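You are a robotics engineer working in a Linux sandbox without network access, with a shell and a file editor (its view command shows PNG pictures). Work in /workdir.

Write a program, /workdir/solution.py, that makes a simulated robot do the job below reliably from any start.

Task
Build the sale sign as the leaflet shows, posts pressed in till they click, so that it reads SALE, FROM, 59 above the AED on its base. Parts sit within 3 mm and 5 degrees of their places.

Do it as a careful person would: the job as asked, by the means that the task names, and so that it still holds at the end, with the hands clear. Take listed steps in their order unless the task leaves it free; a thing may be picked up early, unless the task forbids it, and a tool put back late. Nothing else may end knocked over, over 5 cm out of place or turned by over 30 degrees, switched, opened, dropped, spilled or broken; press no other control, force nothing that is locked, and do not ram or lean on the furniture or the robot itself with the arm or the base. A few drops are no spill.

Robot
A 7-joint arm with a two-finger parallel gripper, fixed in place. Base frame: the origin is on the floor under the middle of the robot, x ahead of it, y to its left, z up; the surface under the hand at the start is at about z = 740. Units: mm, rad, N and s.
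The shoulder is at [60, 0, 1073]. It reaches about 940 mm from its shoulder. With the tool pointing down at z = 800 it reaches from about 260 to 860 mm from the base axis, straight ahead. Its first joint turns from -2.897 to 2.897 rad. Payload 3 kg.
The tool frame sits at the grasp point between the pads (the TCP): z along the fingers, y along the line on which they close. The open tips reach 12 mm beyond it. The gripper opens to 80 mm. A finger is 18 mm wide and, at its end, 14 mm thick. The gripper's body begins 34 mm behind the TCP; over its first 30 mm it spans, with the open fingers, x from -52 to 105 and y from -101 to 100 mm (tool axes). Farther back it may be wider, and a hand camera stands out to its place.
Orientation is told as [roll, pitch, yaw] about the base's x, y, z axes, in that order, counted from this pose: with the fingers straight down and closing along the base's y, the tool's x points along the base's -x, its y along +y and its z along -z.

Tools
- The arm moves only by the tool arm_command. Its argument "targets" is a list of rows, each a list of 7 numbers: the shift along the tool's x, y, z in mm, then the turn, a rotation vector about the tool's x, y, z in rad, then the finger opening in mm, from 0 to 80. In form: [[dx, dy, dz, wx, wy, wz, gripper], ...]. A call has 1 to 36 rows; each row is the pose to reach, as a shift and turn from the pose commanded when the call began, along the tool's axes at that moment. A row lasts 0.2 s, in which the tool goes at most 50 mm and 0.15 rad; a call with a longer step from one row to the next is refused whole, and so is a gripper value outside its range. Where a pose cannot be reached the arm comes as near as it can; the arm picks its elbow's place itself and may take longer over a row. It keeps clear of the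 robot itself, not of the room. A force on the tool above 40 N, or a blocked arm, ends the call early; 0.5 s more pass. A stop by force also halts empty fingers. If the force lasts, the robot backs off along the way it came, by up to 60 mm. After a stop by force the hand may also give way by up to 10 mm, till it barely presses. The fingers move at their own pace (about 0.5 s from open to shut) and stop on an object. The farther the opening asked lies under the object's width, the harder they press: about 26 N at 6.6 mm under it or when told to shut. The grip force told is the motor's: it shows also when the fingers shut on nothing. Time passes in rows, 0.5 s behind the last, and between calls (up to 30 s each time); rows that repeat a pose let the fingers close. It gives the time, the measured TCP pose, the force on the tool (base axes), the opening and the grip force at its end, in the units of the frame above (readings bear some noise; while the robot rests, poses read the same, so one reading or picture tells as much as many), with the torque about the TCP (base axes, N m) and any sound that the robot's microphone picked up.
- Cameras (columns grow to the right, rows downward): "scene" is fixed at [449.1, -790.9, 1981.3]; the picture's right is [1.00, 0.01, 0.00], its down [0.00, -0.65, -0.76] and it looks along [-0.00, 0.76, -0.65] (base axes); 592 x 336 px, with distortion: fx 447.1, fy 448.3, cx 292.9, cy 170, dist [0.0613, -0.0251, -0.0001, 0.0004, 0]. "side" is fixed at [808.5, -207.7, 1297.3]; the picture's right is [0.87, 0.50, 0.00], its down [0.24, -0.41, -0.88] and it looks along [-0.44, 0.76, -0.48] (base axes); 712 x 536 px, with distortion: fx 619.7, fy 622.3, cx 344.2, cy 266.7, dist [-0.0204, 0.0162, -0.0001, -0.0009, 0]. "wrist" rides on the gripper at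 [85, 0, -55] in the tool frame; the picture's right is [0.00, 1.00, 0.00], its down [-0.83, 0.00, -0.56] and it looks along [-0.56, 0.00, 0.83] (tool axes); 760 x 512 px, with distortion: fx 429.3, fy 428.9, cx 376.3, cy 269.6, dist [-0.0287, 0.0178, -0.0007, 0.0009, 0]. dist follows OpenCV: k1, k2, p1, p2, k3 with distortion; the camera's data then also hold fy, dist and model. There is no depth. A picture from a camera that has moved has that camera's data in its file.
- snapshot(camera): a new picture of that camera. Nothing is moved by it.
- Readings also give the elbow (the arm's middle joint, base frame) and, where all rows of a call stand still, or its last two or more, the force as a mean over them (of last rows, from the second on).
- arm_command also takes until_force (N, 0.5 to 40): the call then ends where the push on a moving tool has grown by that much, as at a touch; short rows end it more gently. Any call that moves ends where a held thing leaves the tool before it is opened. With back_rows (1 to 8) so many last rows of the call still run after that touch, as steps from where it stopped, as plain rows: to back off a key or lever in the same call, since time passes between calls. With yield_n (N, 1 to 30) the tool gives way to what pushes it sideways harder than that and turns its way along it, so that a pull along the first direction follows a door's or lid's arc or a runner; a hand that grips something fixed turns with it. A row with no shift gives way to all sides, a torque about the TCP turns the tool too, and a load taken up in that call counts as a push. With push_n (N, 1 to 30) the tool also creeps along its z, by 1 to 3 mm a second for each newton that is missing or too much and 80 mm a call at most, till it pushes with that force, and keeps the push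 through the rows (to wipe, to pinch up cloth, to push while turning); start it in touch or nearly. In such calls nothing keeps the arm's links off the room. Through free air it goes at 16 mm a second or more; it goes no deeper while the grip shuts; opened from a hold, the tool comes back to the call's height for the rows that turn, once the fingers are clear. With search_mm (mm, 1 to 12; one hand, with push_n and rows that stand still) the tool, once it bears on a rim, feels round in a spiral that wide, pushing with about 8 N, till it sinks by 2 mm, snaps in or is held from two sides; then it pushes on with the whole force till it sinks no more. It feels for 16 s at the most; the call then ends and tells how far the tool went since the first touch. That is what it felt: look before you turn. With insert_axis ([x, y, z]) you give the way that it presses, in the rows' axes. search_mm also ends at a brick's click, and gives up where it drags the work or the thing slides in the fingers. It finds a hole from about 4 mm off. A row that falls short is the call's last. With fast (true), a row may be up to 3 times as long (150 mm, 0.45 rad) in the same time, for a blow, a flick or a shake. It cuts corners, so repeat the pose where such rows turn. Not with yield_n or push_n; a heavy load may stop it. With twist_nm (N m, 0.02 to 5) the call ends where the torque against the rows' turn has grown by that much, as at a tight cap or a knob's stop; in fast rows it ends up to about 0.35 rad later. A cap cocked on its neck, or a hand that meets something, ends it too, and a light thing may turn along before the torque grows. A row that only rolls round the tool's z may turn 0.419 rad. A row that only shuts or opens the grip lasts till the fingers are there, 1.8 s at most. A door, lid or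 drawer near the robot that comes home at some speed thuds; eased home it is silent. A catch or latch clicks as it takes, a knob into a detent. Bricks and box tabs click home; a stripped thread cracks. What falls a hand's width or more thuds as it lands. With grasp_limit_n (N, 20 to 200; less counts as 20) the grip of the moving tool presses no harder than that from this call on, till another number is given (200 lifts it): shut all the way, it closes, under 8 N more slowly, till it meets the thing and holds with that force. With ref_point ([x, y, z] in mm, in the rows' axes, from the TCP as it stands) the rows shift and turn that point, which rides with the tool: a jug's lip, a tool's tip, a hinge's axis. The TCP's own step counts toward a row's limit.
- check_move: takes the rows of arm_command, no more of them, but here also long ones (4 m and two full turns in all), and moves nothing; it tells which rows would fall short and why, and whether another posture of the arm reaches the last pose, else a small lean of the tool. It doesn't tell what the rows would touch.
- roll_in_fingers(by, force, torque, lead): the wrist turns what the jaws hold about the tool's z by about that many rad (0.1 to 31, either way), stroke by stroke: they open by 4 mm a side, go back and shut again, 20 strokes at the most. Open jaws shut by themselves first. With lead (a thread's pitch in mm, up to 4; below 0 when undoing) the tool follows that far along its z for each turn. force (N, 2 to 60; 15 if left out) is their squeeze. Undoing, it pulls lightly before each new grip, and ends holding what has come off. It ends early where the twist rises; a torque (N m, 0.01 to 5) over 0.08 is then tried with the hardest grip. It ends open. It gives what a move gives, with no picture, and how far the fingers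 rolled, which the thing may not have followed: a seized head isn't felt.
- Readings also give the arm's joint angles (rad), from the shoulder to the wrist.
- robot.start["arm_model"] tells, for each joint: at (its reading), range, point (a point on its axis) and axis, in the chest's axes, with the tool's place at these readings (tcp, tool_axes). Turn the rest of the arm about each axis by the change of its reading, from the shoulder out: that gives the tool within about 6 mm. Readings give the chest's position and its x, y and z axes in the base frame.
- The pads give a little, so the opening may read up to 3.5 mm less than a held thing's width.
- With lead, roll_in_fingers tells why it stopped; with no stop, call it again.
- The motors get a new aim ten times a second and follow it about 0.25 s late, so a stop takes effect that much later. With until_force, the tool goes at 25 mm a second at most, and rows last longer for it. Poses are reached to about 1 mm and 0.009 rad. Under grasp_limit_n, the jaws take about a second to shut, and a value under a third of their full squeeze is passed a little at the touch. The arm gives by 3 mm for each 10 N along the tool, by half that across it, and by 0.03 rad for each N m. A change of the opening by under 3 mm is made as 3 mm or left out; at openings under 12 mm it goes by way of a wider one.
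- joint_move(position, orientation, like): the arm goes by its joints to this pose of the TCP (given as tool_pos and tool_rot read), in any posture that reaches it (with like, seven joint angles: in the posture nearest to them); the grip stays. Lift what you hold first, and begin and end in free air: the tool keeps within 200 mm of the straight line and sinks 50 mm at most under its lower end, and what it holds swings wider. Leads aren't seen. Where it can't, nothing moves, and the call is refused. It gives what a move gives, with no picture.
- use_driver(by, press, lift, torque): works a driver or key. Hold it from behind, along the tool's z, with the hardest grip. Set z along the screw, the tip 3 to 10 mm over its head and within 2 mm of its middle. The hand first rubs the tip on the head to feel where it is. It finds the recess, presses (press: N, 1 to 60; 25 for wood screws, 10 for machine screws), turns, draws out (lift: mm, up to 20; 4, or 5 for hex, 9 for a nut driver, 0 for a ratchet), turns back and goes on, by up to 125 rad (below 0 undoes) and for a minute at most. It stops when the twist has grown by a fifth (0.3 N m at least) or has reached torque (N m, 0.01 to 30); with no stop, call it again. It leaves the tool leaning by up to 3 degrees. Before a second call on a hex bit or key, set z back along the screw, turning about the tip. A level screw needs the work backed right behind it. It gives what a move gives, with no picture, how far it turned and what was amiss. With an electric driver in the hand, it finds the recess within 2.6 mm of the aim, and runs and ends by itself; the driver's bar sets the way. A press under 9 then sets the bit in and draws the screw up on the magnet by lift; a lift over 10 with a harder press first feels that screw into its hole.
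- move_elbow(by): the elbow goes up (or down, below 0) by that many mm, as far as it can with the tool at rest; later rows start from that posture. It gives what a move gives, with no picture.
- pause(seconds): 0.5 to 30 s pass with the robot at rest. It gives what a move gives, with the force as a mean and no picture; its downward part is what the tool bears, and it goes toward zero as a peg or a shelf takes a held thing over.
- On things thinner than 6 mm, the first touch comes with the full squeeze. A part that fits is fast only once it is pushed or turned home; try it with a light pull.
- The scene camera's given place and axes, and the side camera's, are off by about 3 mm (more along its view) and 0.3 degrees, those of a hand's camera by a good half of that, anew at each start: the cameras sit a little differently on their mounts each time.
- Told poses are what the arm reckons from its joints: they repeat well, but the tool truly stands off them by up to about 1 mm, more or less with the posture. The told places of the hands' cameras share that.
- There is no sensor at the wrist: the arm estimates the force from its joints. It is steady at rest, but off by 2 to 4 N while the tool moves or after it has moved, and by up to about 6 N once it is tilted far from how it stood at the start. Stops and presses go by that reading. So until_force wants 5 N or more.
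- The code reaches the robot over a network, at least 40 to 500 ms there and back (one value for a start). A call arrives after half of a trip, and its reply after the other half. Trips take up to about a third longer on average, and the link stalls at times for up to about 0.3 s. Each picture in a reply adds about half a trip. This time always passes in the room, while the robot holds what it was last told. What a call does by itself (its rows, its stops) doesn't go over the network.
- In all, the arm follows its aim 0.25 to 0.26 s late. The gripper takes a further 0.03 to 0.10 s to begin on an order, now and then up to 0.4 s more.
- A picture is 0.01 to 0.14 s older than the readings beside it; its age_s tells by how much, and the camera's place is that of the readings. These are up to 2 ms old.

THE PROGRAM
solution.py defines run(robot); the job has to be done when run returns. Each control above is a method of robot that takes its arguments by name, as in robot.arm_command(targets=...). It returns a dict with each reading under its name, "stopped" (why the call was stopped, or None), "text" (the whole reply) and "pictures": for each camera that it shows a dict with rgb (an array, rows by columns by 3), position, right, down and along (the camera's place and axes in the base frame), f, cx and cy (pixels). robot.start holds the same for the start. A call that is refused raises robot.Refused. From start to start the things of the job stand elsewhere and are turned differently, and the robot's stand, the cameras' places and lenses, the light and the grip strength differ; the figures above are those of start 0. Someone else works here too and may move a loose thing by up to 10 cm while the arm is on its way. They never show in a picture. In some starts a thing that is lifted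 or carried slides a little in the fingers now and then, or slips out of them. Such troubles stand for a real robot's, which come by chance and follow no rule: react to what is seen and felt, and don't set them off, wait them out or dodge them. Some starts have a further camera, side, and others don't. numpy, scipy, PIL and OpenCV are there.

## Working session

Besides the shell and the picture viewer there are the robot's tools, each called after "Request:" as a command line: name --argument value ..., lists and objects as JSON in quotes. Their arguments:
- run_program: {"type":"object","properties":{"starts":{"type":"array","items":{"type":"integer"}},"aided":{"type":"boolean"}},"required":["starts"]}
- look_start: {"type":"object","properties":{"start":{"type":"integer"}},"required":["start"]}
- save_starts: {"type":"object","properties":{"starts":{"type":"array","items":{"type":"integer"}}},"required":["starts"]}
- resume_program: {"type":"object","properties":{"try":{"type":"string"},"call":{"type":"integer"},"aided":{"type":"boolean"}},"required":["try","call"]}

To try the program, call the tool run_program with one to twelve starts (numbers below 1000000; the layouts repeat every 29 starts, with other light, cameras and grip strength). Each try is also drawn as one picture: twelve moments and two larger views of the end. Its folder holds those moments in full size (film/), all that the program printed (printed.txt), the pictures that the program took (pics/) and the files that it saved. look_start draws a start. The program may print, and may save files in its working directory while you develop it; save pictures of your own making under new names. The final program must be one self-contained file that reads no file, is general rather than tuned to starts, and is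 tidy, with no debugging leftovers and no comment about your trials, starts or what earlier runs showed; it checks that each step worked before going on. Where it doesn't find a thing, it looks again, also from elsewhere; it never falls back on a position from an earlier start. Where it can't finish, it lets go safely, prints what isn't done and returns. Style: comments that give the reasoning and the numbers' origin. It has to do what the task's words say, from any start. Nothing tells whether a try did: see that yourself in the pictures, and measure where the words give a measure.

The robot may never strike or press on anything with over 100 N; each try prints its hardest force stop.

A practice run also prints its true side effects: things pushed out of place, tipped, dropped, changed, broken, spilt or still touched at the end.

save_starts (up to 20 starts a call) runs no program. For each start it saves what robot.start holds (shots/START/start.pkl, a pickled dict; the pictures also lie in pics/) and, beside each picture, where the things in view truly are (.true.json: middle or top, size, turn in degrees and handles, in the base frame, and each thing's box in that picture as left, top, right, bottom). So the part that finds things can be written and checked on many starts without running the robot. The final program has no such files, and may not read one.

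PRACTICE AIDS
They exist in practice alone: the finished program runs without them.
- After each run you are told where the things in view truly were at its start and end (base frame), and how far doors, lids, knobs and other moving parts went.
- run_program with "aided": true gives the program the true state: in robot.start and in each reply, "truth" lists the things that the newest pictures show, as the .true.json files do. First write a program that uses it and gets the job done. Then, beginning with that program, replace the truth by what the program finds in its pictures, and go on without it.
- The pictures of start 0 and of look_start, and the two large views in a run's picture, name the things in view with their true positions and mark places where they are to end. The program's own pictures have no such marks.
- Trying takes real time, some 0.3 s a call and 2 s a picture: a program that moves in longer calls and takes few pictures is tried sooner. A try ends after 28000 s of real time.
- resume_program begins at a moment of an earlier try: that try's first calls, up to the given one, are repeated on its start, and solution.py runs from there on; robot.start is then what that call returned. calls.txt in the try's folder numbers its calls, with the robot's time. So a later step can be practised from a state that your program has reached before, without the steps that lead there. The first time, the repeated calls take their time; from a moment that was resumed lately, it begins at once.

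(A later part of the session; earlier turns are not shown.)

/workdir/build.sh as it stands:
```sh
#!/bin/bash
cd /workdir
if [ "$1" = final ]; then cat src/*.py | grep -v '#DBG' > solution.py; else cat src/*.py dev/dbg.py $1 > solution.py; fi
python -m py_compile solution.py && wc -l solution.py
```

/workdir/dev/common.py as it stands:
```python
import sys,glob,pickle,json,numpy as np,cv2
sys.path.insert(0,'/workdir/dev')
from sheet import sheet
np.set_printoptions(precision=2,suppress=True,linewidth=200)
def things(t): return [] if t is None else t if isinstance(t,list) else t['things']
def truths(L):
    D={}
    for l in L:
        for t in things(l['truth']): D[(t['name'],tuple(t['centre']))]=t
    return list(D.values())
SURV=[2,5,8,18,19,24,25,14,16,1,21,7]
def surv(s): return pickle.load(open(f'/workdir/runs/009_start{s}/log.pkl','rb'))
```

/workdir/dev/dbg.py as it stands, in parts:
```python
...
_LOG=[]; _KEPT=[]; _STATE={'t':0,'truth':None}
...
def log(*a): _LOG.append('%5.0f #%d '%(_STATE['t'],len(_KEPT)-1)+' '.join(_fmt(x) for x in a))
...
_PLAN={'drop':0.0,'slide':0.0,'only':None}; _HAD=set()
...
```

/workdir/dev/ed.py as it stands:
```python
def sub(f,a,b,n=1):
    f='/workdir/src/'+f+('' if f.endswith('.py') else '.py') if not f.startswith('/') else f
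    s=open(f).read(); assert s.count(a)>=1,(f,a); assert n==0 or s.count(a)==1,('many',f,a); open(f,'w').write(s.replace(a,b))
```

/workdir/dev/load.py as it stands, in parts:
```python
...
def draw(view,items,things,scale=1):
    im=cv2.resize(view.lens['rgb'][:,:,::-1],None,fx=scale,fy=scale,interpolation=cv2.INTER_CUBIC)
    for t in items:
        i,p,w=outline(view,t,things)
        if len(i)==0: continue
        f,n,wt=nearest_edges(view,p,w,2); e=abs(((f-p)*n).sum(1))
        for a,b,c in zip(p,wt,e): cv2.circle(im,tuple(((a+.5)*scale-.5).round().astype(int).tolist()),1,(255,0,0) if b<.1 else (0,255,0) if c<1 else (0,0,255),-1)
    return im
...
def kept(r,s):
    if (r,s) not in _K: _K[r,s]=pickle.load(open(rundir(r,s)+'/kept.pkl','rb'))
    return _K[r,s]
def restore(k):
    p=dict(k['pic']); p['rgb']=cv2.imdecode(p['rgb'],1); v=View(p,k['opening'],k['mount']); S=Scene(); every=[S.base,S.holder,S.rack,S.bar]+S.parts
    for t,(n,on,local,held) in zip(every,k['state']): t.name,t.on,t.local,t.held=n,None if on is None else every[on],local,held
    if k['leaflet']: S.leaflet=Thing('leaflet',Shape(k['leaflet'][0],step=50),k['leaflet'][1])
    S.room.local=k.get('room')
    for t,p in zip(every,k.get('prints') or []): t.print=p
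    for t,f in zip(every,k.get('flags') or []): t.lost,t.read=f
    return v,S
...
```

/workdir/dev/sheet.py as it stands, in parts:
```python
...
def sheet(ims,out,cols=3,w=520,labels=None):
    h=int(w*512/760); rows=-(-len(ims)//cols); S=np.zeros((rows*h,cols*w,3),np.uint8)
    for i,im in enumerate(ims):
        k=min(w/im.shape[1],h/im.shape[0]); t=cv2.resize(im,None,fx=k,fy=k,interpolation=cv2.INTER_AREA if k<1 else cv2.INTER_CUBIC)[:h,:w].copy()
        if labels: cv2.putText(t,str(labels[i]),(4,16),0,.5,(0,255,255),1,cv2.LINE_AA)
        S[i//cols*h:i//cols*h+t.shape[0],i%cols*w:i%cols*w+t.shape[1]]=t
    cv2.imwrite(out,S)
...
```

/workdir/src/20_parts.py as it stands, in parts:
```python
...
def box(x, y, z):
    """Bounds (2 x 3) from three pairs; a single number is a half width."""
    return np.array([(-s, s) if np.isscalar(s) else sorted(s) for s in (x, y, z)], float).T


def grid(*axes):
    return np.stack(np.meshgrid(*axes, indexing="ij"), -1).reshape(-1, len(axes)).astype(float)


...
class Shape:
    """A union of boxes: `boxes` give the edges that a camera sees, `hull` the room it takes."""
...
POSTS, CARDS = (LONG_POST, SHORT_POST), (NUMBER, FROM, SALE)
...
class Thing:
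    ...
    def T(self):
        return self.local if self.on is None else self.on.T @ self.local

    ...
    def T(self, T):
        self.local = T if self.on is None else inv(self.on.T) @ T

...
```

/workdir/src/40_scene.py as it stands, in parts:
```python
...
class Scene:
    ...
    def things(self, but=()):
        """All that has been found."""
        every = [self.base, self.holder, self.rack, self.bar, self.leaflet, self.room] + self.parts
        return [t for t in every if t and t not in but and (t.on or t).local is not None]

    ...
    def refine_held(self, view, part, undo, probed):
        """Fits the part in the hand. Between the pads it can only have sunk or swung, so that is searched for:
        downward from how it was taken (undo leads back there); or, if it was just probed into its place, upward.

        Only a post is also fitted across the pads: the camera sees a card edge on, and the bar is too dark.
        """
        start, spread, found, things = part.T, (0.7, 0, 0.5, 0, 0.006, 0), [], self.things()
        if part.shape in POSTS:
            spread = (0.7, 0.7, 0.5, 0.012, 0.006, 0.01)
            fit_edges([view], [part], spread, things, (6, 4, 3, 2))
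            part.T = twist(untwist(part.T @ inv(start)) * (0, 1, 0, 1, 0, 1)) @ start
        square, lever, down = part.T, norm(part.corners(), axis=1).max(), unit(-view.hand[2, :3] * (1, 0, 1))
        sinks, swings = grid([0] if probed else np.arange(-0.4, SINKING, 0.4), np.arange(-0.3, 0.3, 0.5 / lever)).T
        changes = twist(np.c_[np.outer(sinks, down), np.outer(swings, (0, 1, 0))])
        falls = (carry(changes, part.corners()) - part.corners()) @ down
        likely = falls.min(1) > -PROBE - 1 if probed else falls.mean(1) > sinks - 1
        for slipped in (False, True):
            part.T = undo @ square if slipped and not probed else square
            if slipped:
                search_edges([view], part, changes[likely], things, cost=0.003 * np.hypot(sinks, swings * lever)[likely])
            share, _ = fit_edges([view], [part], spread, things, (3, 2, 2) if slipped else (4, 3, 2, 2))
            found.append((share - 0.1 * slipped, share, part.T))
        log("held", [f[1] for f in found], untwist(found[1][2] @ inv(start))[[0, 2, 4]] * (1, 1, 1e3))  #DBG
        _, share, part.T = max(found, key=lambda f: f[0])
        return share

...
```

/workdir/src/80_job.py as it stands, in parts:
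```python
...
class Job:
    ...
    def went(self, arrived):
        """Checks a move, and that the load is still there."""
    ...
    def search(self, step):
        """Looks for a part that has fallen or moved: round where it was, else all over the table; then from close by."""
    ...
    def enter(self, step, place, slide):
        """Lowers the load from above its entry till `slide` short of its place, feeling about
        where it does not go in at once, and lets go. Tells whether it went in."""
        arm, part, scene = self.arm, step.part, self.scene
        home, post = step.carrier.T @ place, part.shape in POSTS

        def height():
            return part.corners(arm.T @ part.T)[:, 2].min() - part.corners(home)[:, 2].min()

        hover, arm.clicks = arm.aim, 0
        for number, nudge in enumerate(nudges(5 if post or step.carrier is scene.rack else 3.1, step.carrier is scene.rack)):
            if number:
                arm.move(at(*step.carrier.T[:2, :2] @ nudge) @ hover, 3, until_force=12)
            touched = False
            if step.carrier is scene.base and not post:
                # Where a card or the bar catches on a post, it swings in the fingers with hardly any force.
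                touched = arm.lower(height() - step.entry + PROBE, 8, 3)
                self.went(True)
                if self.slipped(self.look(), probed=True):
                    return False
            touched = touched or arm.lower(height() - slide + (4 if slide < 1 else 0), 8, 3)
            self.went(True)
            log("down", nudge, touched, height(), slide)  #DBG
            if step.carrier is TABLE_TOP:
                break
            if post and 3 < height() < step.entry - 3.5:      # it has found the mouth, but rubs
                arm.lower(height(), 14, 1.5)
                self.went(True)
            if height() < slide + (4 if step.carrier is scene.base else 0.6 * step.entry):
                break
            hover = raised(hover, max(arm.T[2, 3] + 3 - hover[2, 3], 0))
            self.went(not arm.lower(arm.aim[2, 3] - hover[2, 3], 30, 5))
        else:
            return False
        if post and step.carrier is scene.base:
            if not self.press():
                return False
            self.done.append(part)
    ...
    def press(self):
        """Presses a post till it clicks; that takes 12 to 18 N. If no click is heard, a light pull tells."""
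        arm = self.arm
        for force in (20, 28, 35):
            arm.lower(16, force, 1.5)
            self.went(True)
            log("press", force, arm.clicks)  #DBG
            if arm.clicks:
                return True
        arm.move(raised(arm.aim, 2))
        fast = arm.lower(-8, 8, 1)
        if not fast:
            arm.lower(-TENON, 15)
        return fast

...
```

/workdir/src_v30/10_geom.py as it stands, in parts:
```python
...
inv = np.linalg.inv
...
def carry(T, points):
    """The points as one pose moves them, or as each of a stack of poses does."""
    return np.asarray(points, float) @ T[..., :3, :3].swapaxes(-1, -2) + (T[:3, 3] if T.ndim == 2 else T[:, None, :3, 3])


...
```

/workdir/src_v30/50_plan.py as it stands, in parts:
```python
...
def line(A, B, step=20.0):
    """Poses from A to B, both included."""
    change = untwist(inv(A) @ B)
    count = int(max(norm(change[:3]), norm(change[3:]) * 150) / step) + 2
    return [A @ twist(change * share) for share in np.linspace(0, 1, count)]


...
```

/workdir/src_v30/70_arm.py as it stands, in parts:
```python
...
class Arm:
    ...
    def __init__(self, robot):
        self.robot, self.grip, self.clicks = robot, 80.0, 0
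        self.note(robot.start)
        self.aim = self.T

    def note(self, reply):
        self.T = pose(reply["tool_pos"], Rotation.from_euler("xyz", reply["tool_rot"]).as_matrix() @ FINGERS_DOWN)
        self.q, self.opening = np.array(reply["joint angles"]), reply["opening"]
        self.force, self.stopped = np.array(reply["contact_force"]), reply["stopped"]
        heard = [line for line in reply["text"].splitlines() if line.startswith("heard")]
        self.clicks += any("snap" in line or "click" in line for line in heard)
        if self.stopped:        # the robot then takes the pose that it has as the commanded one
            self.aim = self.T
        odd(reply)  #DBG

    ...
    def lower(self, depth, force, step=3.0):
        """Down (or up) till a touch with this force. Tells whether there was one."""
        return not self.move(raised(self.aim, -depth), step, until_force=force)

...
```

View /workdir/v/sheet.png

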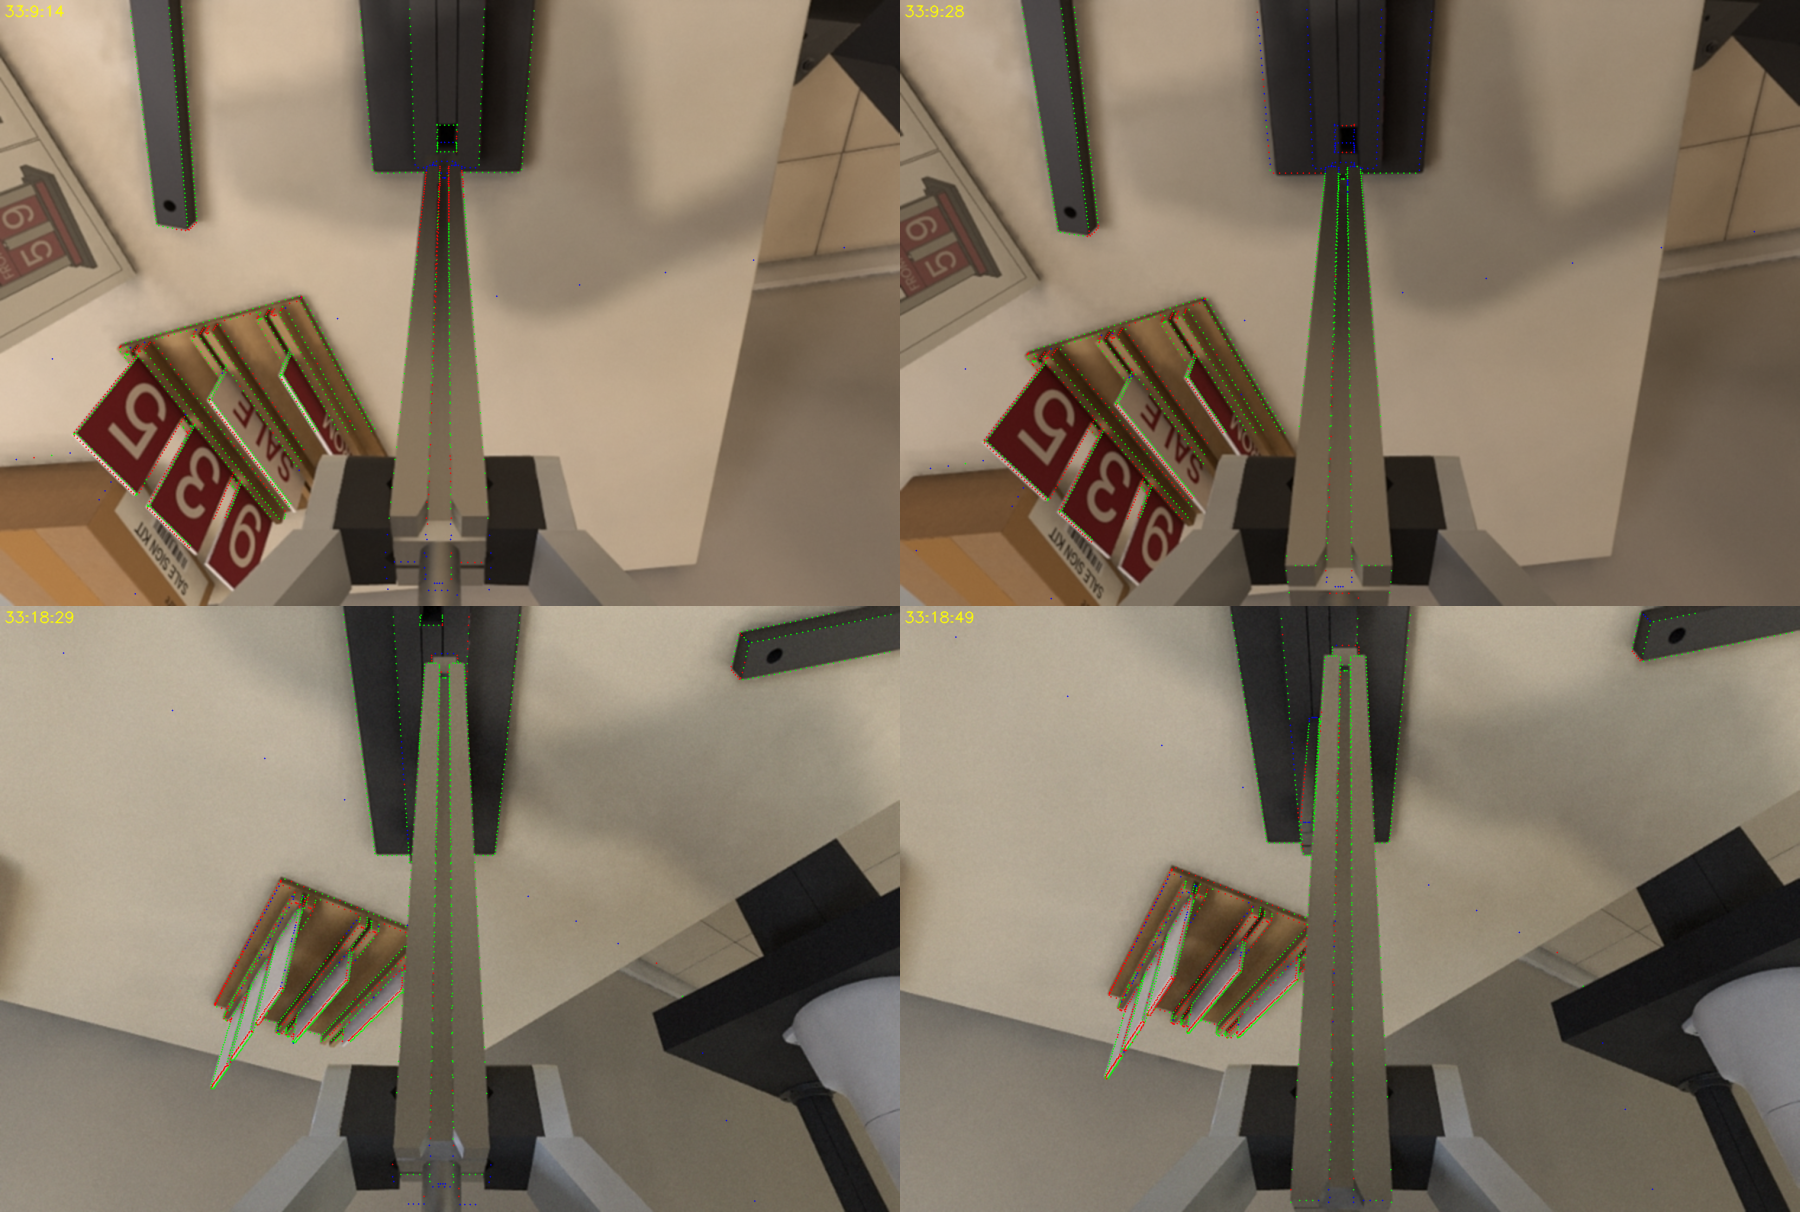

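```bash
cd /workdir; grep -h " press " runs/02[6-9]_*/log.txt runs/03[13]_*/log.txt | awk '{print $4,$5}' | sort | uniq -c; grep -h "heard" runs/0[23]*/log.txt | sed 's/.*heard/heard/' | cut -c1-40 | sort | uniq -c | sort -rn | head; python - <<'EOF'
import glob,re,collections
H=collections.defaultdict(list)
for f in sorted(glob.glob('runs/029_*/log.txt')+glob.glob('runs/03[13]_*/log.txt')):
    part=None
    for l in open(f):
        if ' == ' in l: part=l.split('== ')[1].strip()
        m=re.search(r'#(\d+) held \((\S+) (\S+)\) \[(\S+) (\S+) (\S+)\]',l)
        if m:
            i,a,b,dx,dz,th=map(float,m.groups()); k='post' if 'post' in part else 'bar' if 'bar' in part else 'card'
            H[k].append((f[5:16],int(i),a,b,dx,dz,th))
for k,v in H.items():
    print(k,len(v))
    for r in v:
        if 0.0<r[3]-r[2]<=0.105 and (abs(r[5])>3 or abs(r[6])>35): print('  ',r)
EOF
```

```text
      2 20 0
    139 20 1
      2 28 0
      2 35 0
    280 heard: snap)
     66 heard: thud)
     16 heard: pop)
      4 heard: thud, thud)
      4 heard: thud stopped: the held thing left
      2 heard: thud stopped in row 5: the held t
      1 heard: thud stopped in row 9: the held t
      1 heard: thud stopped in row 4: the held t
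      1 heard: thud stopped in row 3: the held t
post 146
   ('033_start18', 22, 0.63, 0.7, -0.65, -3.28, 24.9)
   ('033_start18', 23, 0.63, 0.69, -0.58, -3.33, 24.2)
   ('033_start9/', 14, 0.51, 0.57, -0.04, 8.13, 10.9)
   ('033_start9/', 15, 0.45, 0.52, -0.06, 8.11, 8.67)
   ('033_start9/', 17, 0.51, 0.58, -0.82, 6.64, -29.2)
   ('033_start9/', 18, 0.38, 0.47, -0.78, 6.52, -32.7)
card 283
   ('029_start52', 58, 0.55, 0.61, 0.1, -0.04, -35.4)
   ('029_start58', 59, 0.71, 0.75, -0.17, 6.05, 82.9)
   ('031_start64', 80, 0.79, 0.88, 0.2, -0.24, -39.7)
   ('033_start15', 50, 0.56, 0.62, 0.09, 5.96, 16.6)
   ('033_start15', 63, 0.44, 0.52, 0.16, 4.67, -42.5)
   ('033_start9/', 81, 0.53, 0.55, 0.39, 8.26, 6.6)
bar 65
   ('031_start64', 133, 0.2, 0.29, -0.03, 5.94, 182.0)
```

```bash
cd /workdir; grep -B9 -A6 " press 20 0" runs/02[6-9]_*/log.txt runs/03[13]_*/log.txt | grep -v " way " | cut -c6-150; grep -h -A3 -B3 "heard: thud, thud" runs/0[23]*/log.txt | head -0
```

```text
026_start20/log.txt-  176 #23 load 1.00 [0.00 0.48 0.00 1.63 2.73 -2.75] 0.61
026_start20/log.txt-  190 #24 held (0.83 1.00) [0.23 0.58 -45.4]
026_start20/log.txt-  190 #24 load 1.00 [0.23 0.45 0.58 2.92 -45.4 -1.85] 7.46
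026_start20/log.txt-  196 #25 held (0.96 0.98) [-0.35 0.10 2.74]
026_start20/log.txt-  196 #25 load 0.96 [-0.13 0.46 0.14 1.95 1.67 -2.44] 0.62
026_start20/log.txt-  196 #25 off [-0.04 -1.60 10.8 -5.56 0.31 2.42]
026_start20/log.txt-  202 #26 down [0.00 0.00] True -0.30 0.00
026_start20/log.txt:  204 #26 press 20 0
026_start20/log.txt-  206 #26 press 28 0
026_start20/log.txt-  209 #26 press 35 0
026_start20/log.txt-  221 #27 held (0.95 0.96) [-1.43 -0.41 19.0]
026_start20/log.txt-  221 #27 load 0.95 [0.16 0.40 -0.18 -2.69 5.27 3.14] 1.49
026_start20/log.txt-  221 #27 off [0.25 -0.50 10.4 0.86 -1.52 3.91]
026_start20/log.txt-  226 #28 down [0.00 0.00] True -0.26 0.00
026_start20/log.txt:  228 #28 press 20 0
026_start20/log.txt-  231 #28 press 28 0
026_start20/log.txt-  234 #28 press 35 0
026_start20/log.txt-  258 #29 held (0.58 1.00) [0.59 -0.70 40.9]
026_start20/log.txt-  258 #29 load 1.00 [0.59 0.33 -0.70 1.68 40.9 -3.02] 7.27
```

```bash
cd /workdir/dev; cat > e.py <<'EOF'
from ed import sub
sub('70_arm','self.robot, self.grip, self.clicks = robot, 80.0, 0','self.robot, self.grip, self.clicked = robot, 80.0, False')
sub('70_arm','''        heard = [line for line in reply["text"].splitlines() if line.startswith("heard")]
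        self.clicks += any("snap" in line or "click" in line for line in heard)
''','''        heard = " ".join(line for line in reply["text"].splitlines() if line.startswith("heard"))
        self.clicked = (self.clicked or "snap" in heard or "click" in heard) and " pop" not in heard       # pop: out again
''')
sub('80_job','hover, arm.clicks = arm.aim, 0','hover, arm.clicked = arm.aim, False')
sub('80_job','''            if post and 3 < height() < step.entry - 3.5:      # it has found the mouth, but rubs
                arm.lower(height(), 14, 1.5)
                self.went(True)
            if height() < slide''','''            if post and 3 < height() < step.entry - 3.5:
                # It has found the mouth. Either it rubs, or it hangs lower than was seen and is at its catch already.
                arm.lower(height(), 22 if step.carrier is scene.base else 14, 1.5)
                self.went(True)
            if post and arm.clicked or height() < slide''')
sub('80_job','''            log("press", force, arm.clicks)  #DBG
            if arm.clicks:''','''            log("press", force, arm.clicked)  #DBG
            if arm.clicked:''')
sub('40_scene','''        start, spread, found, things = part.T, (0.7, 0, 0.5, 0, 0.006, 0), [], self.things()
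        if part.shape in POSTS:
            spread = (0.7, 0.7, 0.5, 0.012, 0.006, 0.01)
''','''        start, found, things = part.T, [], self.things()
        spread, doubt = (0.7, 0, 0.5, 0, 0.006, 0), 0.1       # doubt: by how much a slip has to fit better to be believed
        if part.shape in POSTS:     # its long edges look the same however far it sinks, so little speaks for a slip
            spread, doubt = (0.7, 0.7, 0.5, 0.012, 0.006, 0.01), 0.04
''')
sub('40_scene','share - 0.1 * slipped','share - doubt * slipped')
EOF
python e.py; cd ..; grep -n "clicks" src/*.py; cat > /tmp/p.py <<'EOF'
_PLAN.update(slide=1.0, only=['first long post','short post','second long post'], until='5')
_mis=mishap; _sl=Job.slipped
def mishap(job,when,way=None):
    n=len(_LOG); _mis(job,when,way)
    if any('FORCED SLIDE' in l for l in _LOG[n:]): _STATE['blind']=True
def _slipped(self,view,probed=False):
    if _STATE.pop('blind',False): return False
    return _sl(self,view,probed)
Job.slipped=_slipped
EOF
./build.sh /tmp/p.py
```

```text
src/00_head.py:5:then lowered by feel. A post counts as in once it clicks, a card or the bar once it is seen in
src/80_job.py:506:        """Presses a post till it clicks; that takes 12 to 18 N. If no click is heard, a light pull tells."""
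2341 solution.py
```

Request:
run_program --starts '[9,18,3,12,22,27]' --aided true

```text
start 9: the program ran to its end; ended at 186 s after 119 calls; force stops 0; side effects: none; picture: runs/034_start9/film.png
truly, at the start (base frame, mm): sign base middle [416.0, 340.0, 757.0], turned -54.0 degrees; number nine card middle [313.0, 830.0, 798.0], turned -38.0 degrees; number five card middle [447.0, 726.0, 798.0], turned -38.0 degrees; red word strip middle [312.0, 673.0, 768.0], turned -38.0 degrees; white word strip middle [348.0, 720.0, 773.0], turned -38.0 degrees; black top bar middle [530.0, 486.0, 748.0], turned -66.0 degrees; long post middle [663.0, 291.0, 862.0], turned -35.0 degrees; short post middle [614.0, 326.0, 809.0], turned -35.0 degrees; long post middle [711.0, 256.0, 862.0], turned -35.0 degrees; post holder middle [663.0, 291.0, 754.0], turned -35.0 degrees; sale sign leaflet middle [721.0, 567.0, 873.0], turned -43.0 degrees; card rack middle [342.0, 728.0, 751.0], turned -38.0 degrees; number three card middle [380.0, 778.0, 798.0], turned -38.0 degrees
truly, at the end (base frame, mm): sign base middle [415.0, 340.0, 757.0], turned -55.0 degrees; number nine card middle [313.0, 830.0, 798.0], turned -38.0 degrees; number five card middle [447.0, 726.0, 798.0], turned -38.0 degrees; red word strip middle [312.0, 673.0, 768.0], turned -38.0 degrees; white word strip middle [348.0, 720.0, 773.0], turned -38.0 degrees; black top bar middle [530.0, 486.0, 748.0], turned -66.0 degrees; long post middle [368.0, 407.0, 868.0], turned 123.0 degrees; short post middle [415.0, 340.0, 814.0], turned 126.0 degrees; long post middle [462.0, 273.0, 868.0], turned -55.0 degrees; post holder middle [663.0, 291.0, 754.0], turned -35.0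 degrees; sale sign leaflet middle [721.0, 567.0, 873.0], turned -43.0 degrees
Trying again: the first long post has shifted in the fingers.
Trying again: the short post has shifted in the fingers.
Trying again: the second long post has shifted in the fingers.
Not in place: 5, 9, FROM, SALE, top bar.

start 18: the program ran to its end; ended at 175 s after 123 calls; force stops 0; side effects: none; picture: runs/034_start18/film.png
truly, at the start (base frame, mm): sign base middle [714.0, -7.0, 757.0], turned -55.0 degrees; number nine card middle [711.0, 403.0, 798.0], turned -87.0 degrees; number five card middle [719.0, 233.0, 798.0], turned -87.0 degrees; red word strip middle [590.0, 302.0, 768.0], turned -87.0 degrees; white word strip middle [650.0, 305.0, 773.0], turned -87.0 degrees; black top bar middle [520.0, -224.0, 748.0], turned -134.0 degrees; long post middle [804.0, -268.0, 862.0], turned -86.0 degrees; short post middle [799.0, -208.0, 809.0], turned -86.0 degrees; long post middle [808.0, -328.0, 862.0], turned -86.0 degrees; card rack middle [652.0, 315.0, 751.0], turned -87.0 degrees; number three card middle [715.0, 318.0, 798.0], turned -87.0 degrees
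truly, at the end (base frame, mm): sign base middle [714.0, -7.0, 757.0], turned -55.0 degrees; number nine card middle [711.0, 403.0, 798.0], turned -87.0 degrees; number five card middle [719.0, 233.0, 798.0], turned -87.0 degrees; red word strip middle [590.0, 302.0, 768.0], turned -87.0 degrees; white word strip middle [650.0, 305.0, 773.0], turned -87.0 degrees; black top bar middle [520.0, -224.0, 748.0], turned -134.0 degrees; long post middle [667.0, 60.0, 868.0], turned 125.0 degrees; short post middle [714.0, -7.0, 814.0], turned 125.0 degrees; long post middle [760.0, -74.0, 868.0], turned 125.0 degrees; post holder middle [804.0, -268.0, 754.0], turned -86.0 degrees; sale sign leaflet middle [1018.0, -211.0, 873.0], turned -102.0 degrees; number three card middle [715.0, 318.0, 798.0], turned -87.0 degrees
Trying again: the first long post has shifted in the fingers.
Trying again: the short post has shifted in the fingers.
Trying again: the second long post has shifted in the fingers.
Not in place: 5, 9, FROM, SALE, top bar.

start 3: the program ran to its end; ended at 187 s after 132 calls; force stops 0; side effects: none; picture: runs/034_start3/film.png
truly, at the start (base frame, mm): sign base middle [508.0, 559.0, 757.0], turned 42.0 degrees; number nine card middle [281.0, 832.0, 798.0], turned -40.0 degrees; number five card middle [411.0, 723.0, 798.0], turned -40.0 degrees; red word strip middle [274.0, 675.0, 768.0], turned -40.0 degrees; white word strip middle [312.0, 721.0, 773.0], turned -40.0 degrees; black top bar middle [527.0, 333.0, 748.0], turned -30.0 degrees; long post middle [693.0, 424.0, 862.0], turned -52.0 degrees; short post middle [656.0, 471.0, 809.0], turned -52.0 degrees; long post middle [730.0, 377.0, 862.0], turned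 -52.0 degrees
truly, at the end (base frame, mm): sign base middle [495.0, 547.0, 757.0], turned 42.0 degrees; number nine card middle [281.0, 832.0, 798.0], turned -40.0 degrees; number five card middle [411.0, 723.0, 798.0], turned -40.0 degrees; red word strip middle [274.0, 675.0, 768.0], turned -40.0 degrees; white word strip middle [312.0, 721.0, 773.0], turned -40.0 degrees; black top bar middle [527.0, 333.0, 748.0], turned -30.0 degrees; long post middle [435.0, 493.0, 868.0], turned 42.0 degrees; short post middle [495.0, 547.0, 814.0], turned -138.0 degrees; long post middle [556.0, 602.0, 868.0], turned 42.0 degrees; sale sign leaflet middle [657.0, 745.0, 873.0], turned -47.0 degrees; post holder middle [693.0, 424.0, 754.0], turned -52.0 degrees; number three card middle [346.0, 778.0, 798.0], turned -40.0 degrees; card rack middle [306.0, 730.0, 751.0], turned -40.0 degrees
Trying again: the first long post has shifted in the fingers.
Trying again: the short post has shifted in the fingers.
Trying again: the second long post has shifted in the fingers.
Not in place: 5, 9, FROM, SALE, top bar.

start 12: the program ran to its end; ended at 738 s after 571 calls; force stops 0; side effects: none; picture: runs/034_start12/film.png
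truly, at the start (base frame, mm): sign base middle [426.0, 486.0, 757.0], turned 26.0 degrees; number nine card middle [293.0, 792.0, 798.0], turned -63.0 degrees; number five card middle [370.0, 640.0, 798.0], turned -63.0 degrees; red word strip middle [224.0, 650.0, 768.0], turned -63.0 degrees; white word strip middle [278.0, 677.0, 773.0], turned -63.0 degrees; black top bar middle [571.0, 123.0, 748.0], turned -68.0 degrees; long post middle [624.0, 378.0, 862.0], turned -12.0 degrees; short post middle [565.0, 390.0, 809.0], turned -12.0 degrees; long post middle [683.0, 366.0, 862.0], turned -12.0 degrees
truly, at the end (base frame, mm): sign base middle [426.0, 486.0, 757.0], turned 26.0 degrees; number nine card middle [293.0, 792.0, 798.0], turned -63.0 degrees; number five card middle [370.0, 640.0, 798.0], turned -63.0 degrees; red word strip middle [224.0, 650.0, 768.0], turned -63.0 degrees; white word strip middle [278.0, 677.0, 773.0], turned -63.0 degrees; black top bar middle [571.0, 123.0, 748.0], turned -68.0 degrees; long post middle [353.0, 450.0, 868.0], turned 26.0 degrees; short post middle [426.0, 486.0, 814.0], turned -154.0 degrees; long post middle [499.0, 522.0, 868.0], turned -153.0 degrees; sale sign leaflet middle [736.0, 572.0, 873.0], turned -50.0 degrees; post holder middle [624.0, 378.0, 754.0], turned -12.0 degrees; number three card middle [331.0, 716.0, 798.0], turned -63.0 degrees; card rack middle [275.0, 687.0, 751.0], turned -63.0 degrees
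Trying again: the first long post has shifted in the fingers.
Trying again: the short post has shifted in the fingers.
Trying again: the second long post has shifted in the fingers.
Not in place: 5, 9, FROM, SALE, top bar.

start 22: the program ran to its end; ended at 1550 s after 841 calls; force stops 0; side effects: none; picture: runs/034_start22/film.png
truly, at the start (base frame, mm): sign base middle [482.0, 580.0, 757.0], turned -164.0 degrees; number nine card middle [59.0, 791.0, 798.0], turned -17.0 degrees; number five card middle [221.0, 740.0, 798.0], turned -17.0 degrees; red word strip middle [112.0, 643.0, 768.0], turned -17.0 degrees; white word strip middle [130.0, 701.0, 773.0], turned -17.0 degrees; black top bar middle [463.0, 212.0, 748.0], turned -87.0 degrees; long post middle [648.0, 420.0, 862.0], turned -58.0 degrees; short post middle [616.0, 471.0, 809.0], turned -58.0 degrees; long post middle [680.0, 369.0, 862.0], turned -58.0 degrees; card rack middle [121.0, 706.0, 751.0], turned -17.0 degrees; number three card middle [140.0, 766.0, 798.0], turned -17.0 degrees
truly, at the end (base frame, mm): sign base middle [482.0, 580.0, 757.0], turned -164.0 degrees; number nine card middle [59.0, 791.0, 798.0], turned -17.0 degrees; number five card middle [221.0, 740.0, 798.0], turned -17.0 degrees; red word strip middle [112.0, 643.0, 768.0], turned -17.0 degrees; white word strip middle [130.0, 701.0, 773.0], turned -17.0 degrees; black top bar middle [463.0, 212.0, 748.0], turned -87.0 degrees; long post middle [404.0, 558.0, 868.0], turned -164.0 degrees; short post middle [482.0, 580.0, 814.0], turned -164.0 degrees; long post middle [561.0, 603.0, 868.0], turned -165.0 degrees; sale sign leaflet middle [652.0, 762.0, 873.0], turned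 -42.0 degrees; post holder middle [613.0, 391.0, 754.0], turned -60.0 degrees
Trying again: the first long post has shifted in the fingers.
Trying again: the short post has shifted in the fingers.
Trying again: the short post is not where it was.
Trying again: the short post slipped out of the fingers.
The second long post has shifted in the fingers, so it is set down and taken anew.
Not in place: 5, 9, FROM, SALE, top bar.

start 27: the program ran to its end; ended at 792 s after 469 calls; force stops 0; side effects: none; picture: runs/034_start27/film.png
truly, at the start (base frame, mm): sign base middle [360.0, 483.0, 757.0], turned -153.0 degrees; number nine card middle [223.0, 852.0, 798.0], turned -65.0 degrees; number five card middle [295.0, 699.0, 798.0], turned -65.0 degrees; red word strip middle [150.0, 713.0, 768.0], turned -65.0 degrees; white word strip middle [204.0, 739.0, 773.0], turned -65.0 degrees; black top bar middle [472.0, 340.0, 748.0], turned -146.0 degrees; long post middle [670.0, 416.0, 862.0], turned -55.0 degrees; short post middle [636.0, 466.0, 809.0], turned -55.0 degrees; long post middle [704.0, 367.0, 862.0], turned -55.0 degrees
truly, at the end (base frame, mm): sign base middle [360.0, 483.0, 757.0], turned -153.0 degrees; number nine card middle [223.0, 852.0, 798.0], turned -65.0 degrees; number five card middle [295.0, 699.0, 798.0], turned -65.0 degrees; red word strip middle [150.0, 713.0, 768.0], turned -65.0 degrees; white word strip middle [204.0, 739.0, 773.0], turned -65.0 degrees; black top bar middle [472.0, 340.0, 748.0], turned -146.0 degrees; long post middle [287.0, 446.0, 868.0], turned 27.0 degrees; short post middle [360.0, 483.0, 814.0], turned -153.0 degrees; long post middle [432.0, 521.0, 868.0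], turned 28.0 degrees; sale sign leaflet middle [671.0, 666.0, 873.0], turned -43.0 degrees; number three card middle [259.0, 775.0, 798.0], turned -65.0 degrees; post holder middle [703.0, 396.0, 754.0], turned -50.0 degrees; card rack middle [202.0, 749.0, 751.0], turned -65.0 degrees
Trying again: the first long post has shifted in the fingers.
Trying again: the post holder is not where it was.
Trying again: the first long post has shifted in the fingers.
Trying again: the short post has shifted in the fingers.
Trying again: the second long post has shifted in the fingers.
Not in place: 5, 9, FROM, SALE, top bar.
```

```bash
cd /workdir; cat > dev/brief.sh <<'EOF'
#!/bin/bash
# log without routine lines; runs of 'down' lines are thinned
grep -v " way \| check \|  cand\| truth " /workdir/runs/$(printf %03d $1)_start$2/log.txt | sed -n "/== ${3:-first}/,/== ${4:-XXX}/p" | awk '/ down /{n++; if(n>2 && n%12) next; print; next} {if($0!~/!!/) n=0; print}' | cut -c1-${5:-120}
EOF
chmod +x dev/brief.sh; for s in 12 22 27; do awk '/ == /{if(p) print p,n; p=$4" "$5; n=0} / down /{n++} END{print p,n}' runs/034_start$s/log.txt | tr '\n' ';'; echo; done; dev/brief.sh 34 12 | grep -v " off " | head -90
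```

```text
first long 1;short post 39;second long 76;5  0;
first long 1;short post 77;second long 76;5  0;
first long 62;short post 1;second long 1;5  0;
   59 #10 == first long post
   59 #10 plan base 0.15 [0.00 0.00 179.0] [0.00 0.00 -1.00] [-82.0 0.00 34.0] [0.00 0.00 -1.00]
   72 #12 FORCED SLIDE 8.05 21.67
   79 #14 held (0.51 0.73) [0.26 7.34 -24.3]
   79 #14 load 0.73 [0.26 0.13 7.34 -1.62 -24.3 0.08] 8.64
   79 #14 TROUBLE the first long post has shifted in the fingers
   81 #15 held (0.74 0.75) [-0.08 0.07 0.49]
   81 #15 load 0.74 [0.01 0.13 0.00 -1.63 0.25 -0.86] 0.45
   84 #16 held (0.71 0.71) [-0.08 0.07 0.61]
   84 #16 load 0.71 [0.05 0.13 -0.03 -1.54 0.05 -0.83] 0.44
   90 #20 down [0.00 0.00] True 2.70 0.00
   92 #20   !! (heard: snap)
   92 #20 press 20 True
   94 #20 == short post
   94 #20 plan base 0.96 [0.00 0.00 85.0] [0.00 0.00 -1.00] [0.00 0.00 34.0] [0.00 0.00 -1.00]
  109 #22 FORCED SLIDE 18.96 -20.88
  118 #24 held (0.37 0.57) [0.24 14.1 44.9]
  118 #24 load 0.57 [0.24 0.21 14.1 -2.00 44.9 0.34] 15.05
  118 #24 TROUBLE the short post has shifted in the fingers
  119 #25 held (0.63 0.66) [0.33 -0.27 0.03]
  119 #25 load 0.63 [-0.06 0.21 0.07 -1.49 2.59 0.11] 0.42
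  122 #26 held (0.61 0.63) [0.37 -0.30 -0.11]
  122 #26 load 0.61 [-0.02 0.25 0.04 -1.45 2.42 -4.17] 0.49
  124 #27 down [0.00 0.00] True 23.50 0.00
  127 #27 down [-0.75 -1.30] True 23.85 0.00
  156 #27 down [2.25 -1.30] True 23.35 0.00
  191 #27 down [-3.00 2.60] True 24.01 0.00
  227 #27 down [4.50 0.00] True 22.94 0.00
  234 #28 held (0.25 0.44) [2.92 -3.68 -207.8]
  234 #28 load 0.44 [2.92 -0.08 -3.69 -30.8 -207.8 -12.6] 18.97
  234 #28 TROUBLE the short post has shifted in the fingers
  240 #29 held (0.42 0.67) [-2.84 9.20 9.29]
  240 #29 load 0.67 [-2.84 0.09 9.19 -32.7 9.29 1.64] 10.28
  240 #29 TROUBLE the short post has shifted in the fingers
  242 #30 held (0.66 0.64) [-0.06 0.06 0.59]
  242 #30 load 0.66 [0.36 -0.14 -0.33 -31.5 -0.76 -3.54] 3.23
  244 #31 held (0.69 0.67) [-0.01 0.02 0.51]
  244 #31 load 0.69 [0.36 -0.11 -0.32 -31.0 -0.80 -5.05] 3.23
  249 #32 down [0.00 0.00] True 0.01 0.00
  251 #32 plan base 0.96 [0.00 0.00 85.0] [0.00 0.00 -1.00] [0.00 0.00 34.0] [0.00 0.00 -1.00]
  263 #35 held (0.75 0.75) [0.08 0.04 -0.19]
  263 #35 load 0.75 [0.12 0.17 -0.02 -2.38 -0.16 0.30] 0.39
  270 #36 held (0.74 0.73) [0.20 -0.09 -1.92]
  270 #36 load 0.74 [0.08 0.19 0.02 -1.54 0.26 -0.76] 0.35
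  275 #37 held (0.73 0.71) [0.21 -0.12 -1.02]
  275 #37 load 0.73 [0.16 0.21 -0.08 -1.88 -0.88 -3.93] 0.44
  279 #38 down [0.00 0.00] True 2.54 0.00
  281 #38   !! (heard: snap)
  281 #38 press 20 True
  283 #38 == second long post
  283 #38 plan base 0.22 [0.00 0.00 179.0] [0.00 0.00 -1.00] [82.0 0.00 34.0] [0.00 0.00 -1.00]
  299 #40 FORCED SLIDE 12.66 -15.39
  308 #42 held (0.55 0.67) [0.17 8.56 24.3]
  308 #42 load 0.67 [0.17 0.15 8.56 -0.11 24.3 1.91] 9.83
  308 #42 TROUBLE the second long post has shifted in the fingers
  309 #43 held (0.63 0.63) [-0.02 0.01 -0.13]
  309 #43 load 0.63 [-0.08 0.14 0.06 -0.10 0.20 2.27] 0.21
  312 #44 held (0.64 0.64) [0.12 -0.10 -0.97]
  312 #44 load 0.64 [-0.01 0.09 0.02 -0.19 -0.06 5.21] 0.22
  316 #46 down [0.00 0.00] True 7.00 0.00
  322 #46 down [-0.75 -1.30] True 7.03 0.00
  382 #46 down [2.25 -1.30] True 7.42 0.00
  455 #46 down [-3.00 2.60] True 7.67 0.00
  531 #46 down [4.50 0.00] True 7.78 0.00
  544 #47 held (0.58 0.64) [-0.03 0.78 7.54]
  544 #47 load 0.64 [-0.03 0.31 0.78 13.8 7.54 -4.94] 2.84
  546 #48 held (0.59 0.62) [0.09 0.67 6.78]
  546 #48 load 0.59 [0.31 0.27 0.49 13.6 5.40 -1.45] 2.70
  550 #49 down [0.00 0.00] True 7.08 0.00
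  556 #49 down [-0.75 -1.30] True 7.23 0.00
  613 #49 down [2.25 -1.30] True 24.02 0.00
  648 #49 down [-3.00 2.60] True 23.74 0.00
  684 #49 down [4.50 0.00] True 23.56 0.00
  696 #50 held (0.51 0.70) [0.43 5.14 -40.7]
  696 #50 load 0.70 [0.43 0.05 5.14 -3.75 -40.7 7.06] 9.22
  696 #50 TROUBLE the second long post has shifted in the fingers
  697 #51 held (0.75 0.74) [-0.26 0.22 0.94]
  697 #51 load 0.75 [-0.12 0.03 0.11 -3.84 0.34 7.32] 0.85
  700 #52 held (0.68 0.67) [-0.26 0.21 1.55]
  700 #52 load 0.68 [-0.11 0.09 0.09 -3.57 0.87 3.66] 0.82
  706 #56 down [0.00 0.00] False 0.23 0.00
  708 #56 plan base 0.22 [0.00 0.00 179.0] [0.00 0.00 -1.00] [82.0 0.00 34.0] [0.00 0.00 -1.00]
  718 #59 held (0.74 0.76) [-0.84 -0.40 -2.71]
  718 #59 load 0.74 [-1.04 0.18 -0.11 0.32 5.56 1.78] 1.16
  726 #60 held (0.75 0.75) [-0.76 -0.44 -1.38]
  726 #60 load 0.75 [-0.95 0.19 -0.27 0.34 0.14 -0.20] 1.01
  728 #61 held (0.78 0.78) [-0.73 -0.45 -1.72]
  728 #61 load 0.78 [-0.88 0.19 -0.34 0.41 -0.62 -0.35] 1.06
  733 #63 down [0.00 0.00] True 2.65 0.00
  736 #63   !! (heard: snap)
```

```bash
cd /workdir/dev; cat > t_z.py <<'EOF'
from load import *
ims=[];lab=[]
for r,s,i in ((34,12,15),(34,12,25),(34,12,43),(34,12,51),(33,9,14),(34,12,60)):
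    v,S=restore(kept(r,s)[i]); p=[t for t in S.things() if t.held]
    a=cv2.resize(v.lens['rgb'][:,:,::-1],None,fx=4,fy=4,interpolation=cv2.INTER_CUBIC); a=np.clip(a*1.5,0,255).astype(np.uint8)
    b=draw(v,p,S.things(),4)
    ims.append(np.hstack([a[1400:2048,1280:1720],b[1400:2048,1280:1720]])); lab.append(f'{r}:{s}:{i}')
sheet(ims,'/workdir/v/sheet.png',3,640,lab)
EOF
python t_z.py
```

```text
(no output)
```

View /workdir/v/sheet.png

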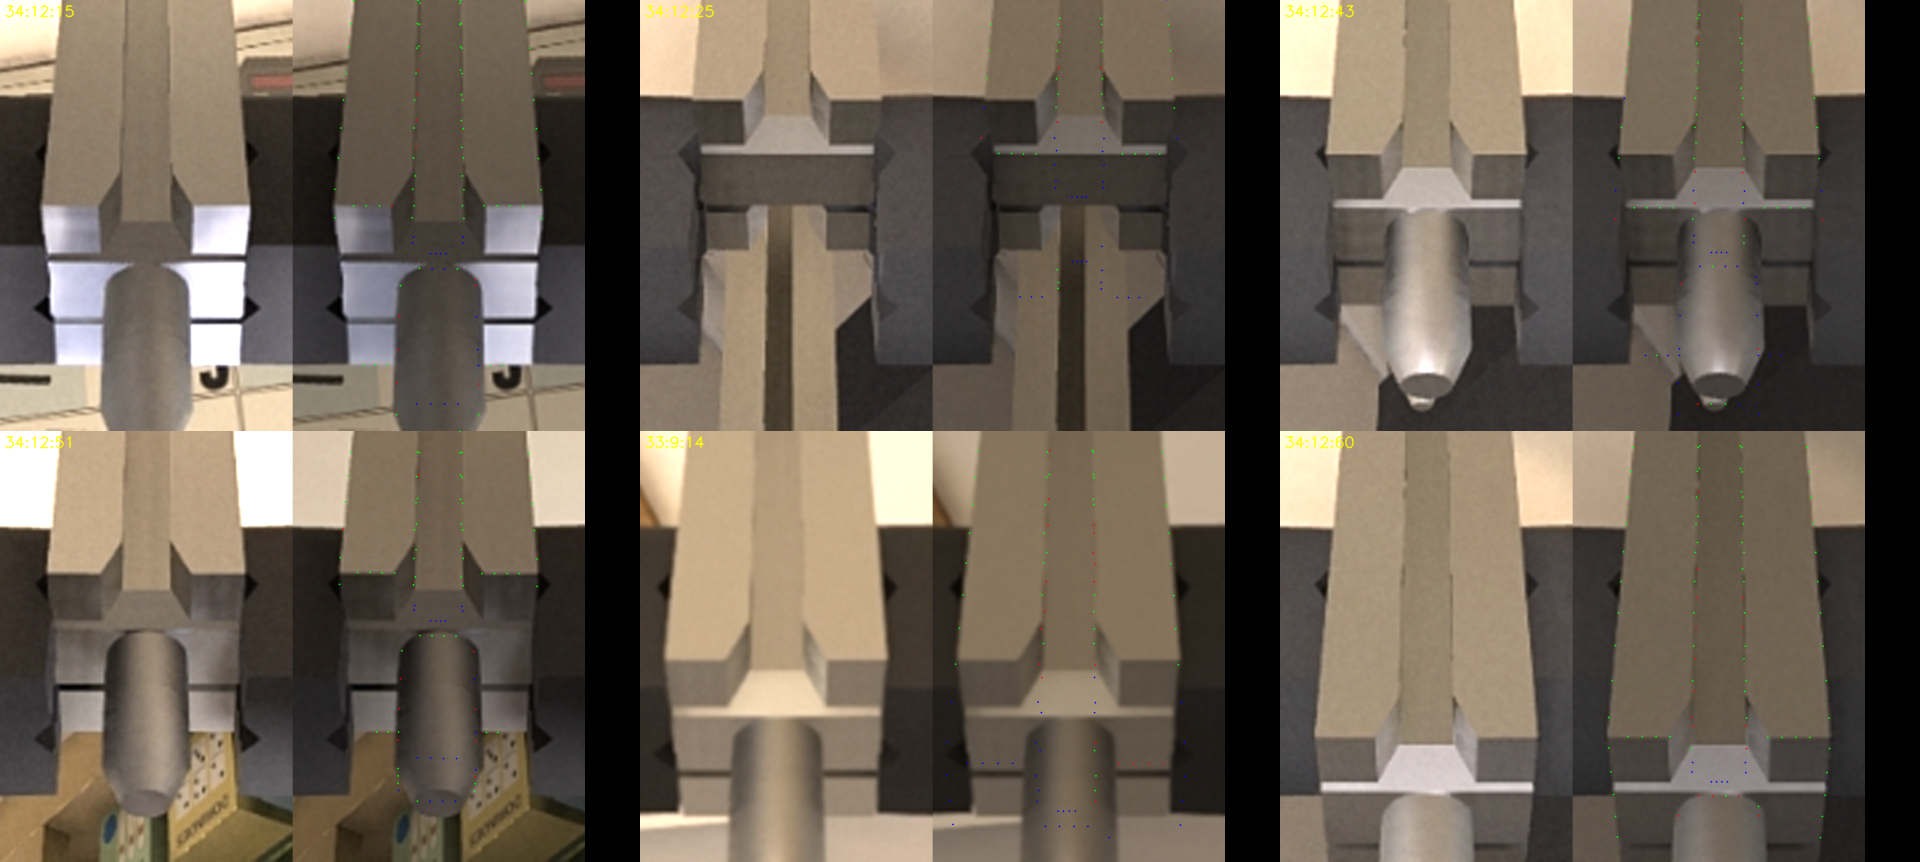

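```bash
cd /workdir/dev; cat > mk_p.py <<'EOF'
from load import *
import re
out=[]
for d in sorted(glob.glob('/workdir/runs/029_*')+glob.glob('/workdir/runs/03[134]_*')):
    K=pickle.load(open(d+'/kept.pkl','rb')); part=None; slid=0; first=True; bad=False
    for l in open(d+'/log.txt'):
        if ' == ' in l: part=l.split('== ')[1].strip()
        if 'post' not in (part or ''): continue
        if ' plan ' in l: slid=0; bad=False; taken=None; plain='plan base' in l
        m=re.search(r'FORCED SLIDE (\S+)',l)
        if m: slid=float(m[1])
        if ' down ' in l: bad=True
        m=re.search(r'#(\d+) load (\S+) \[(.*)\] (\S+)',l)
        if m and not bad and plain:
            k=K[int(m[1])]
            if taken is None: taken=[s[2] for s in k['state'] if s[3]][0]
            if not slid and float(m[4])>5: bad=True; continue
            k=dict(k); k['prints']=None; out.append(dict(id=(d[14:],int(m[1])),k=k,taken=taken,slid=slid))
print(len(out),sum(o['slid']>0 for o in out)); pickle.dump(out,open('/workdir/cases/posts.pkl','wb'))
EOF
python mk_p.py; cat > t_p.py <<'EOF'
from load import *
import load
C=pickle.load(open('/workdir/cases/posts.pkl','rb')); U=[];E=[]
for o in C:
    v,S=restore(o['k']); part=next(t for t in S.things() if t.held); part.T=o['taken']
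    sh=S.refine_held(v,part,np.eye(4),False); d=part.T@inv(o['taken']); dz=(carry(inv(o['taken'])@part.T,[0,0,100])-[0,0,100])[2]
    if o['slid']: E.append(-dz-o['slid']); 
    else: U.append((sh,dz))
    if abs(-dz-o['slid'])>2: print(o['id'],part.name,round(sh,2),'slid',o['slid'],'seen',round(-dz,1))
U=np.array(U); print('unslipped share',np.percentile(U[:,0],(0,10,50)),'dz',U[:,1].mean(),U[:,1].std(),'slipped err',np.percentile(E,(0,10,50,90,100)))
EOF
python t_p.py > /tmp/a.txt; tail -1 /tmp/a.txt; wc -l /tmp/a.txt
cat > e.py <<'EOF'
from ed import sub
sub('20_parts','''    """An H section with a groove to either side, counted from the shoulder over its tenon."""
''','''    """An H section with a groove to either side, counted from the shoulder over its tenon. Its core tapers at the top."""
''')
sub('20_parts','''    return Shape([box(11, (2, 8), (0, height)), box(11, (-8, -2), (0, height)), box(5, 2, (0, height)), tenon] + pins,
''','''    flanges = [box((5 * i, 11 * i), (2 * j, 8 * j), (0, height)) for i, j in grid((-1, 1), (-1, 1))]
    return Shape([box(5, 8, (0, height - 4)), box(4, 8, (height - 4, height)), tenon] + flanges + pins,
''')
EOF
python e.py; python t_p.py
```

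```text
199 83
unslipped share [0.54 0.63 0.7 ] dz 0.12789664248859564 0.20346942751356908 slipped err [-14.95  -5.11  -0.17   1.39  12.07]
24 /tmp/a.txt
('029_start58', 13) first long post 0.65 slid 0 seen 3.7
('033_start15', 14) first long post 0.59 slid 9.87 seen 0.7
('033_start15', 15) first long post 0.57 slid 9.87 seen 0.1
('033_start15', 16) first long post 0.63 slid 9.87 seen 6.4
('033_start15', 32) second long post 0.63 slid 20.14 seen 12.3
('033_start15', 33) second long post 0.63 slid 20.14 seen 12.0
('033_start15', 34) second long post 0.59 slid 20.14 seen 12.0
('033_start18', 28) second long post 0.76 slid 7.84 seen 5.1
('033_start18', 29) second long post 0.74 slid 7.84 seen 5.0
('033_start18', 30) second long post 0.68 slid 7.84 seen 10.2
('033_start6', 14) first long post 0.65 slid 6.66 seen 18.2
('033_start6', 15) first long post 0.6 slid 6.66 seen 17.6
('033_start6', 16) first long post 0.57 slid 6.66 seen 17.6
('033_start9', 15) first long post 0.47 slid 8.04 seen -0.3
('034_start18', 16) first long post 0.61 slid 16.68 seen 9.5
('034_start18', 21) short post 0.66 slid 12.73 seen 17.0
('034_start18', 31) second long post 0.62 slid 19.47 seen 14.6
('034_start22', 14) first long post 0.44 slid 18.07 seen 12.5
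('034_start22', 15) first long post 0.35 slid 18.07 seen 0.0
('034_start22', 22) short post 0.5 slid 22.28 seen 11.1
('034_start22', 23) short post 0.55 slid 22.28 seen 11.6
('034_start27', 14) first long post 0.59 slid 22.94 seen 12.8
('034_start27', 15) first long post 0.57 slid 22.94 seen 11.3
('034_start27', 16) first long post 0.53 slid 22.94 seen 12.7
('034_start27', 71) second long post 0.6 slid 14.98 seen 9.6
unslipped share [0.58 0.65 0.73] dz 0.1284460100735473 0.4145931761252665 slipped err [-18.04  -8.33  -0.14   1.16  11.51]
```

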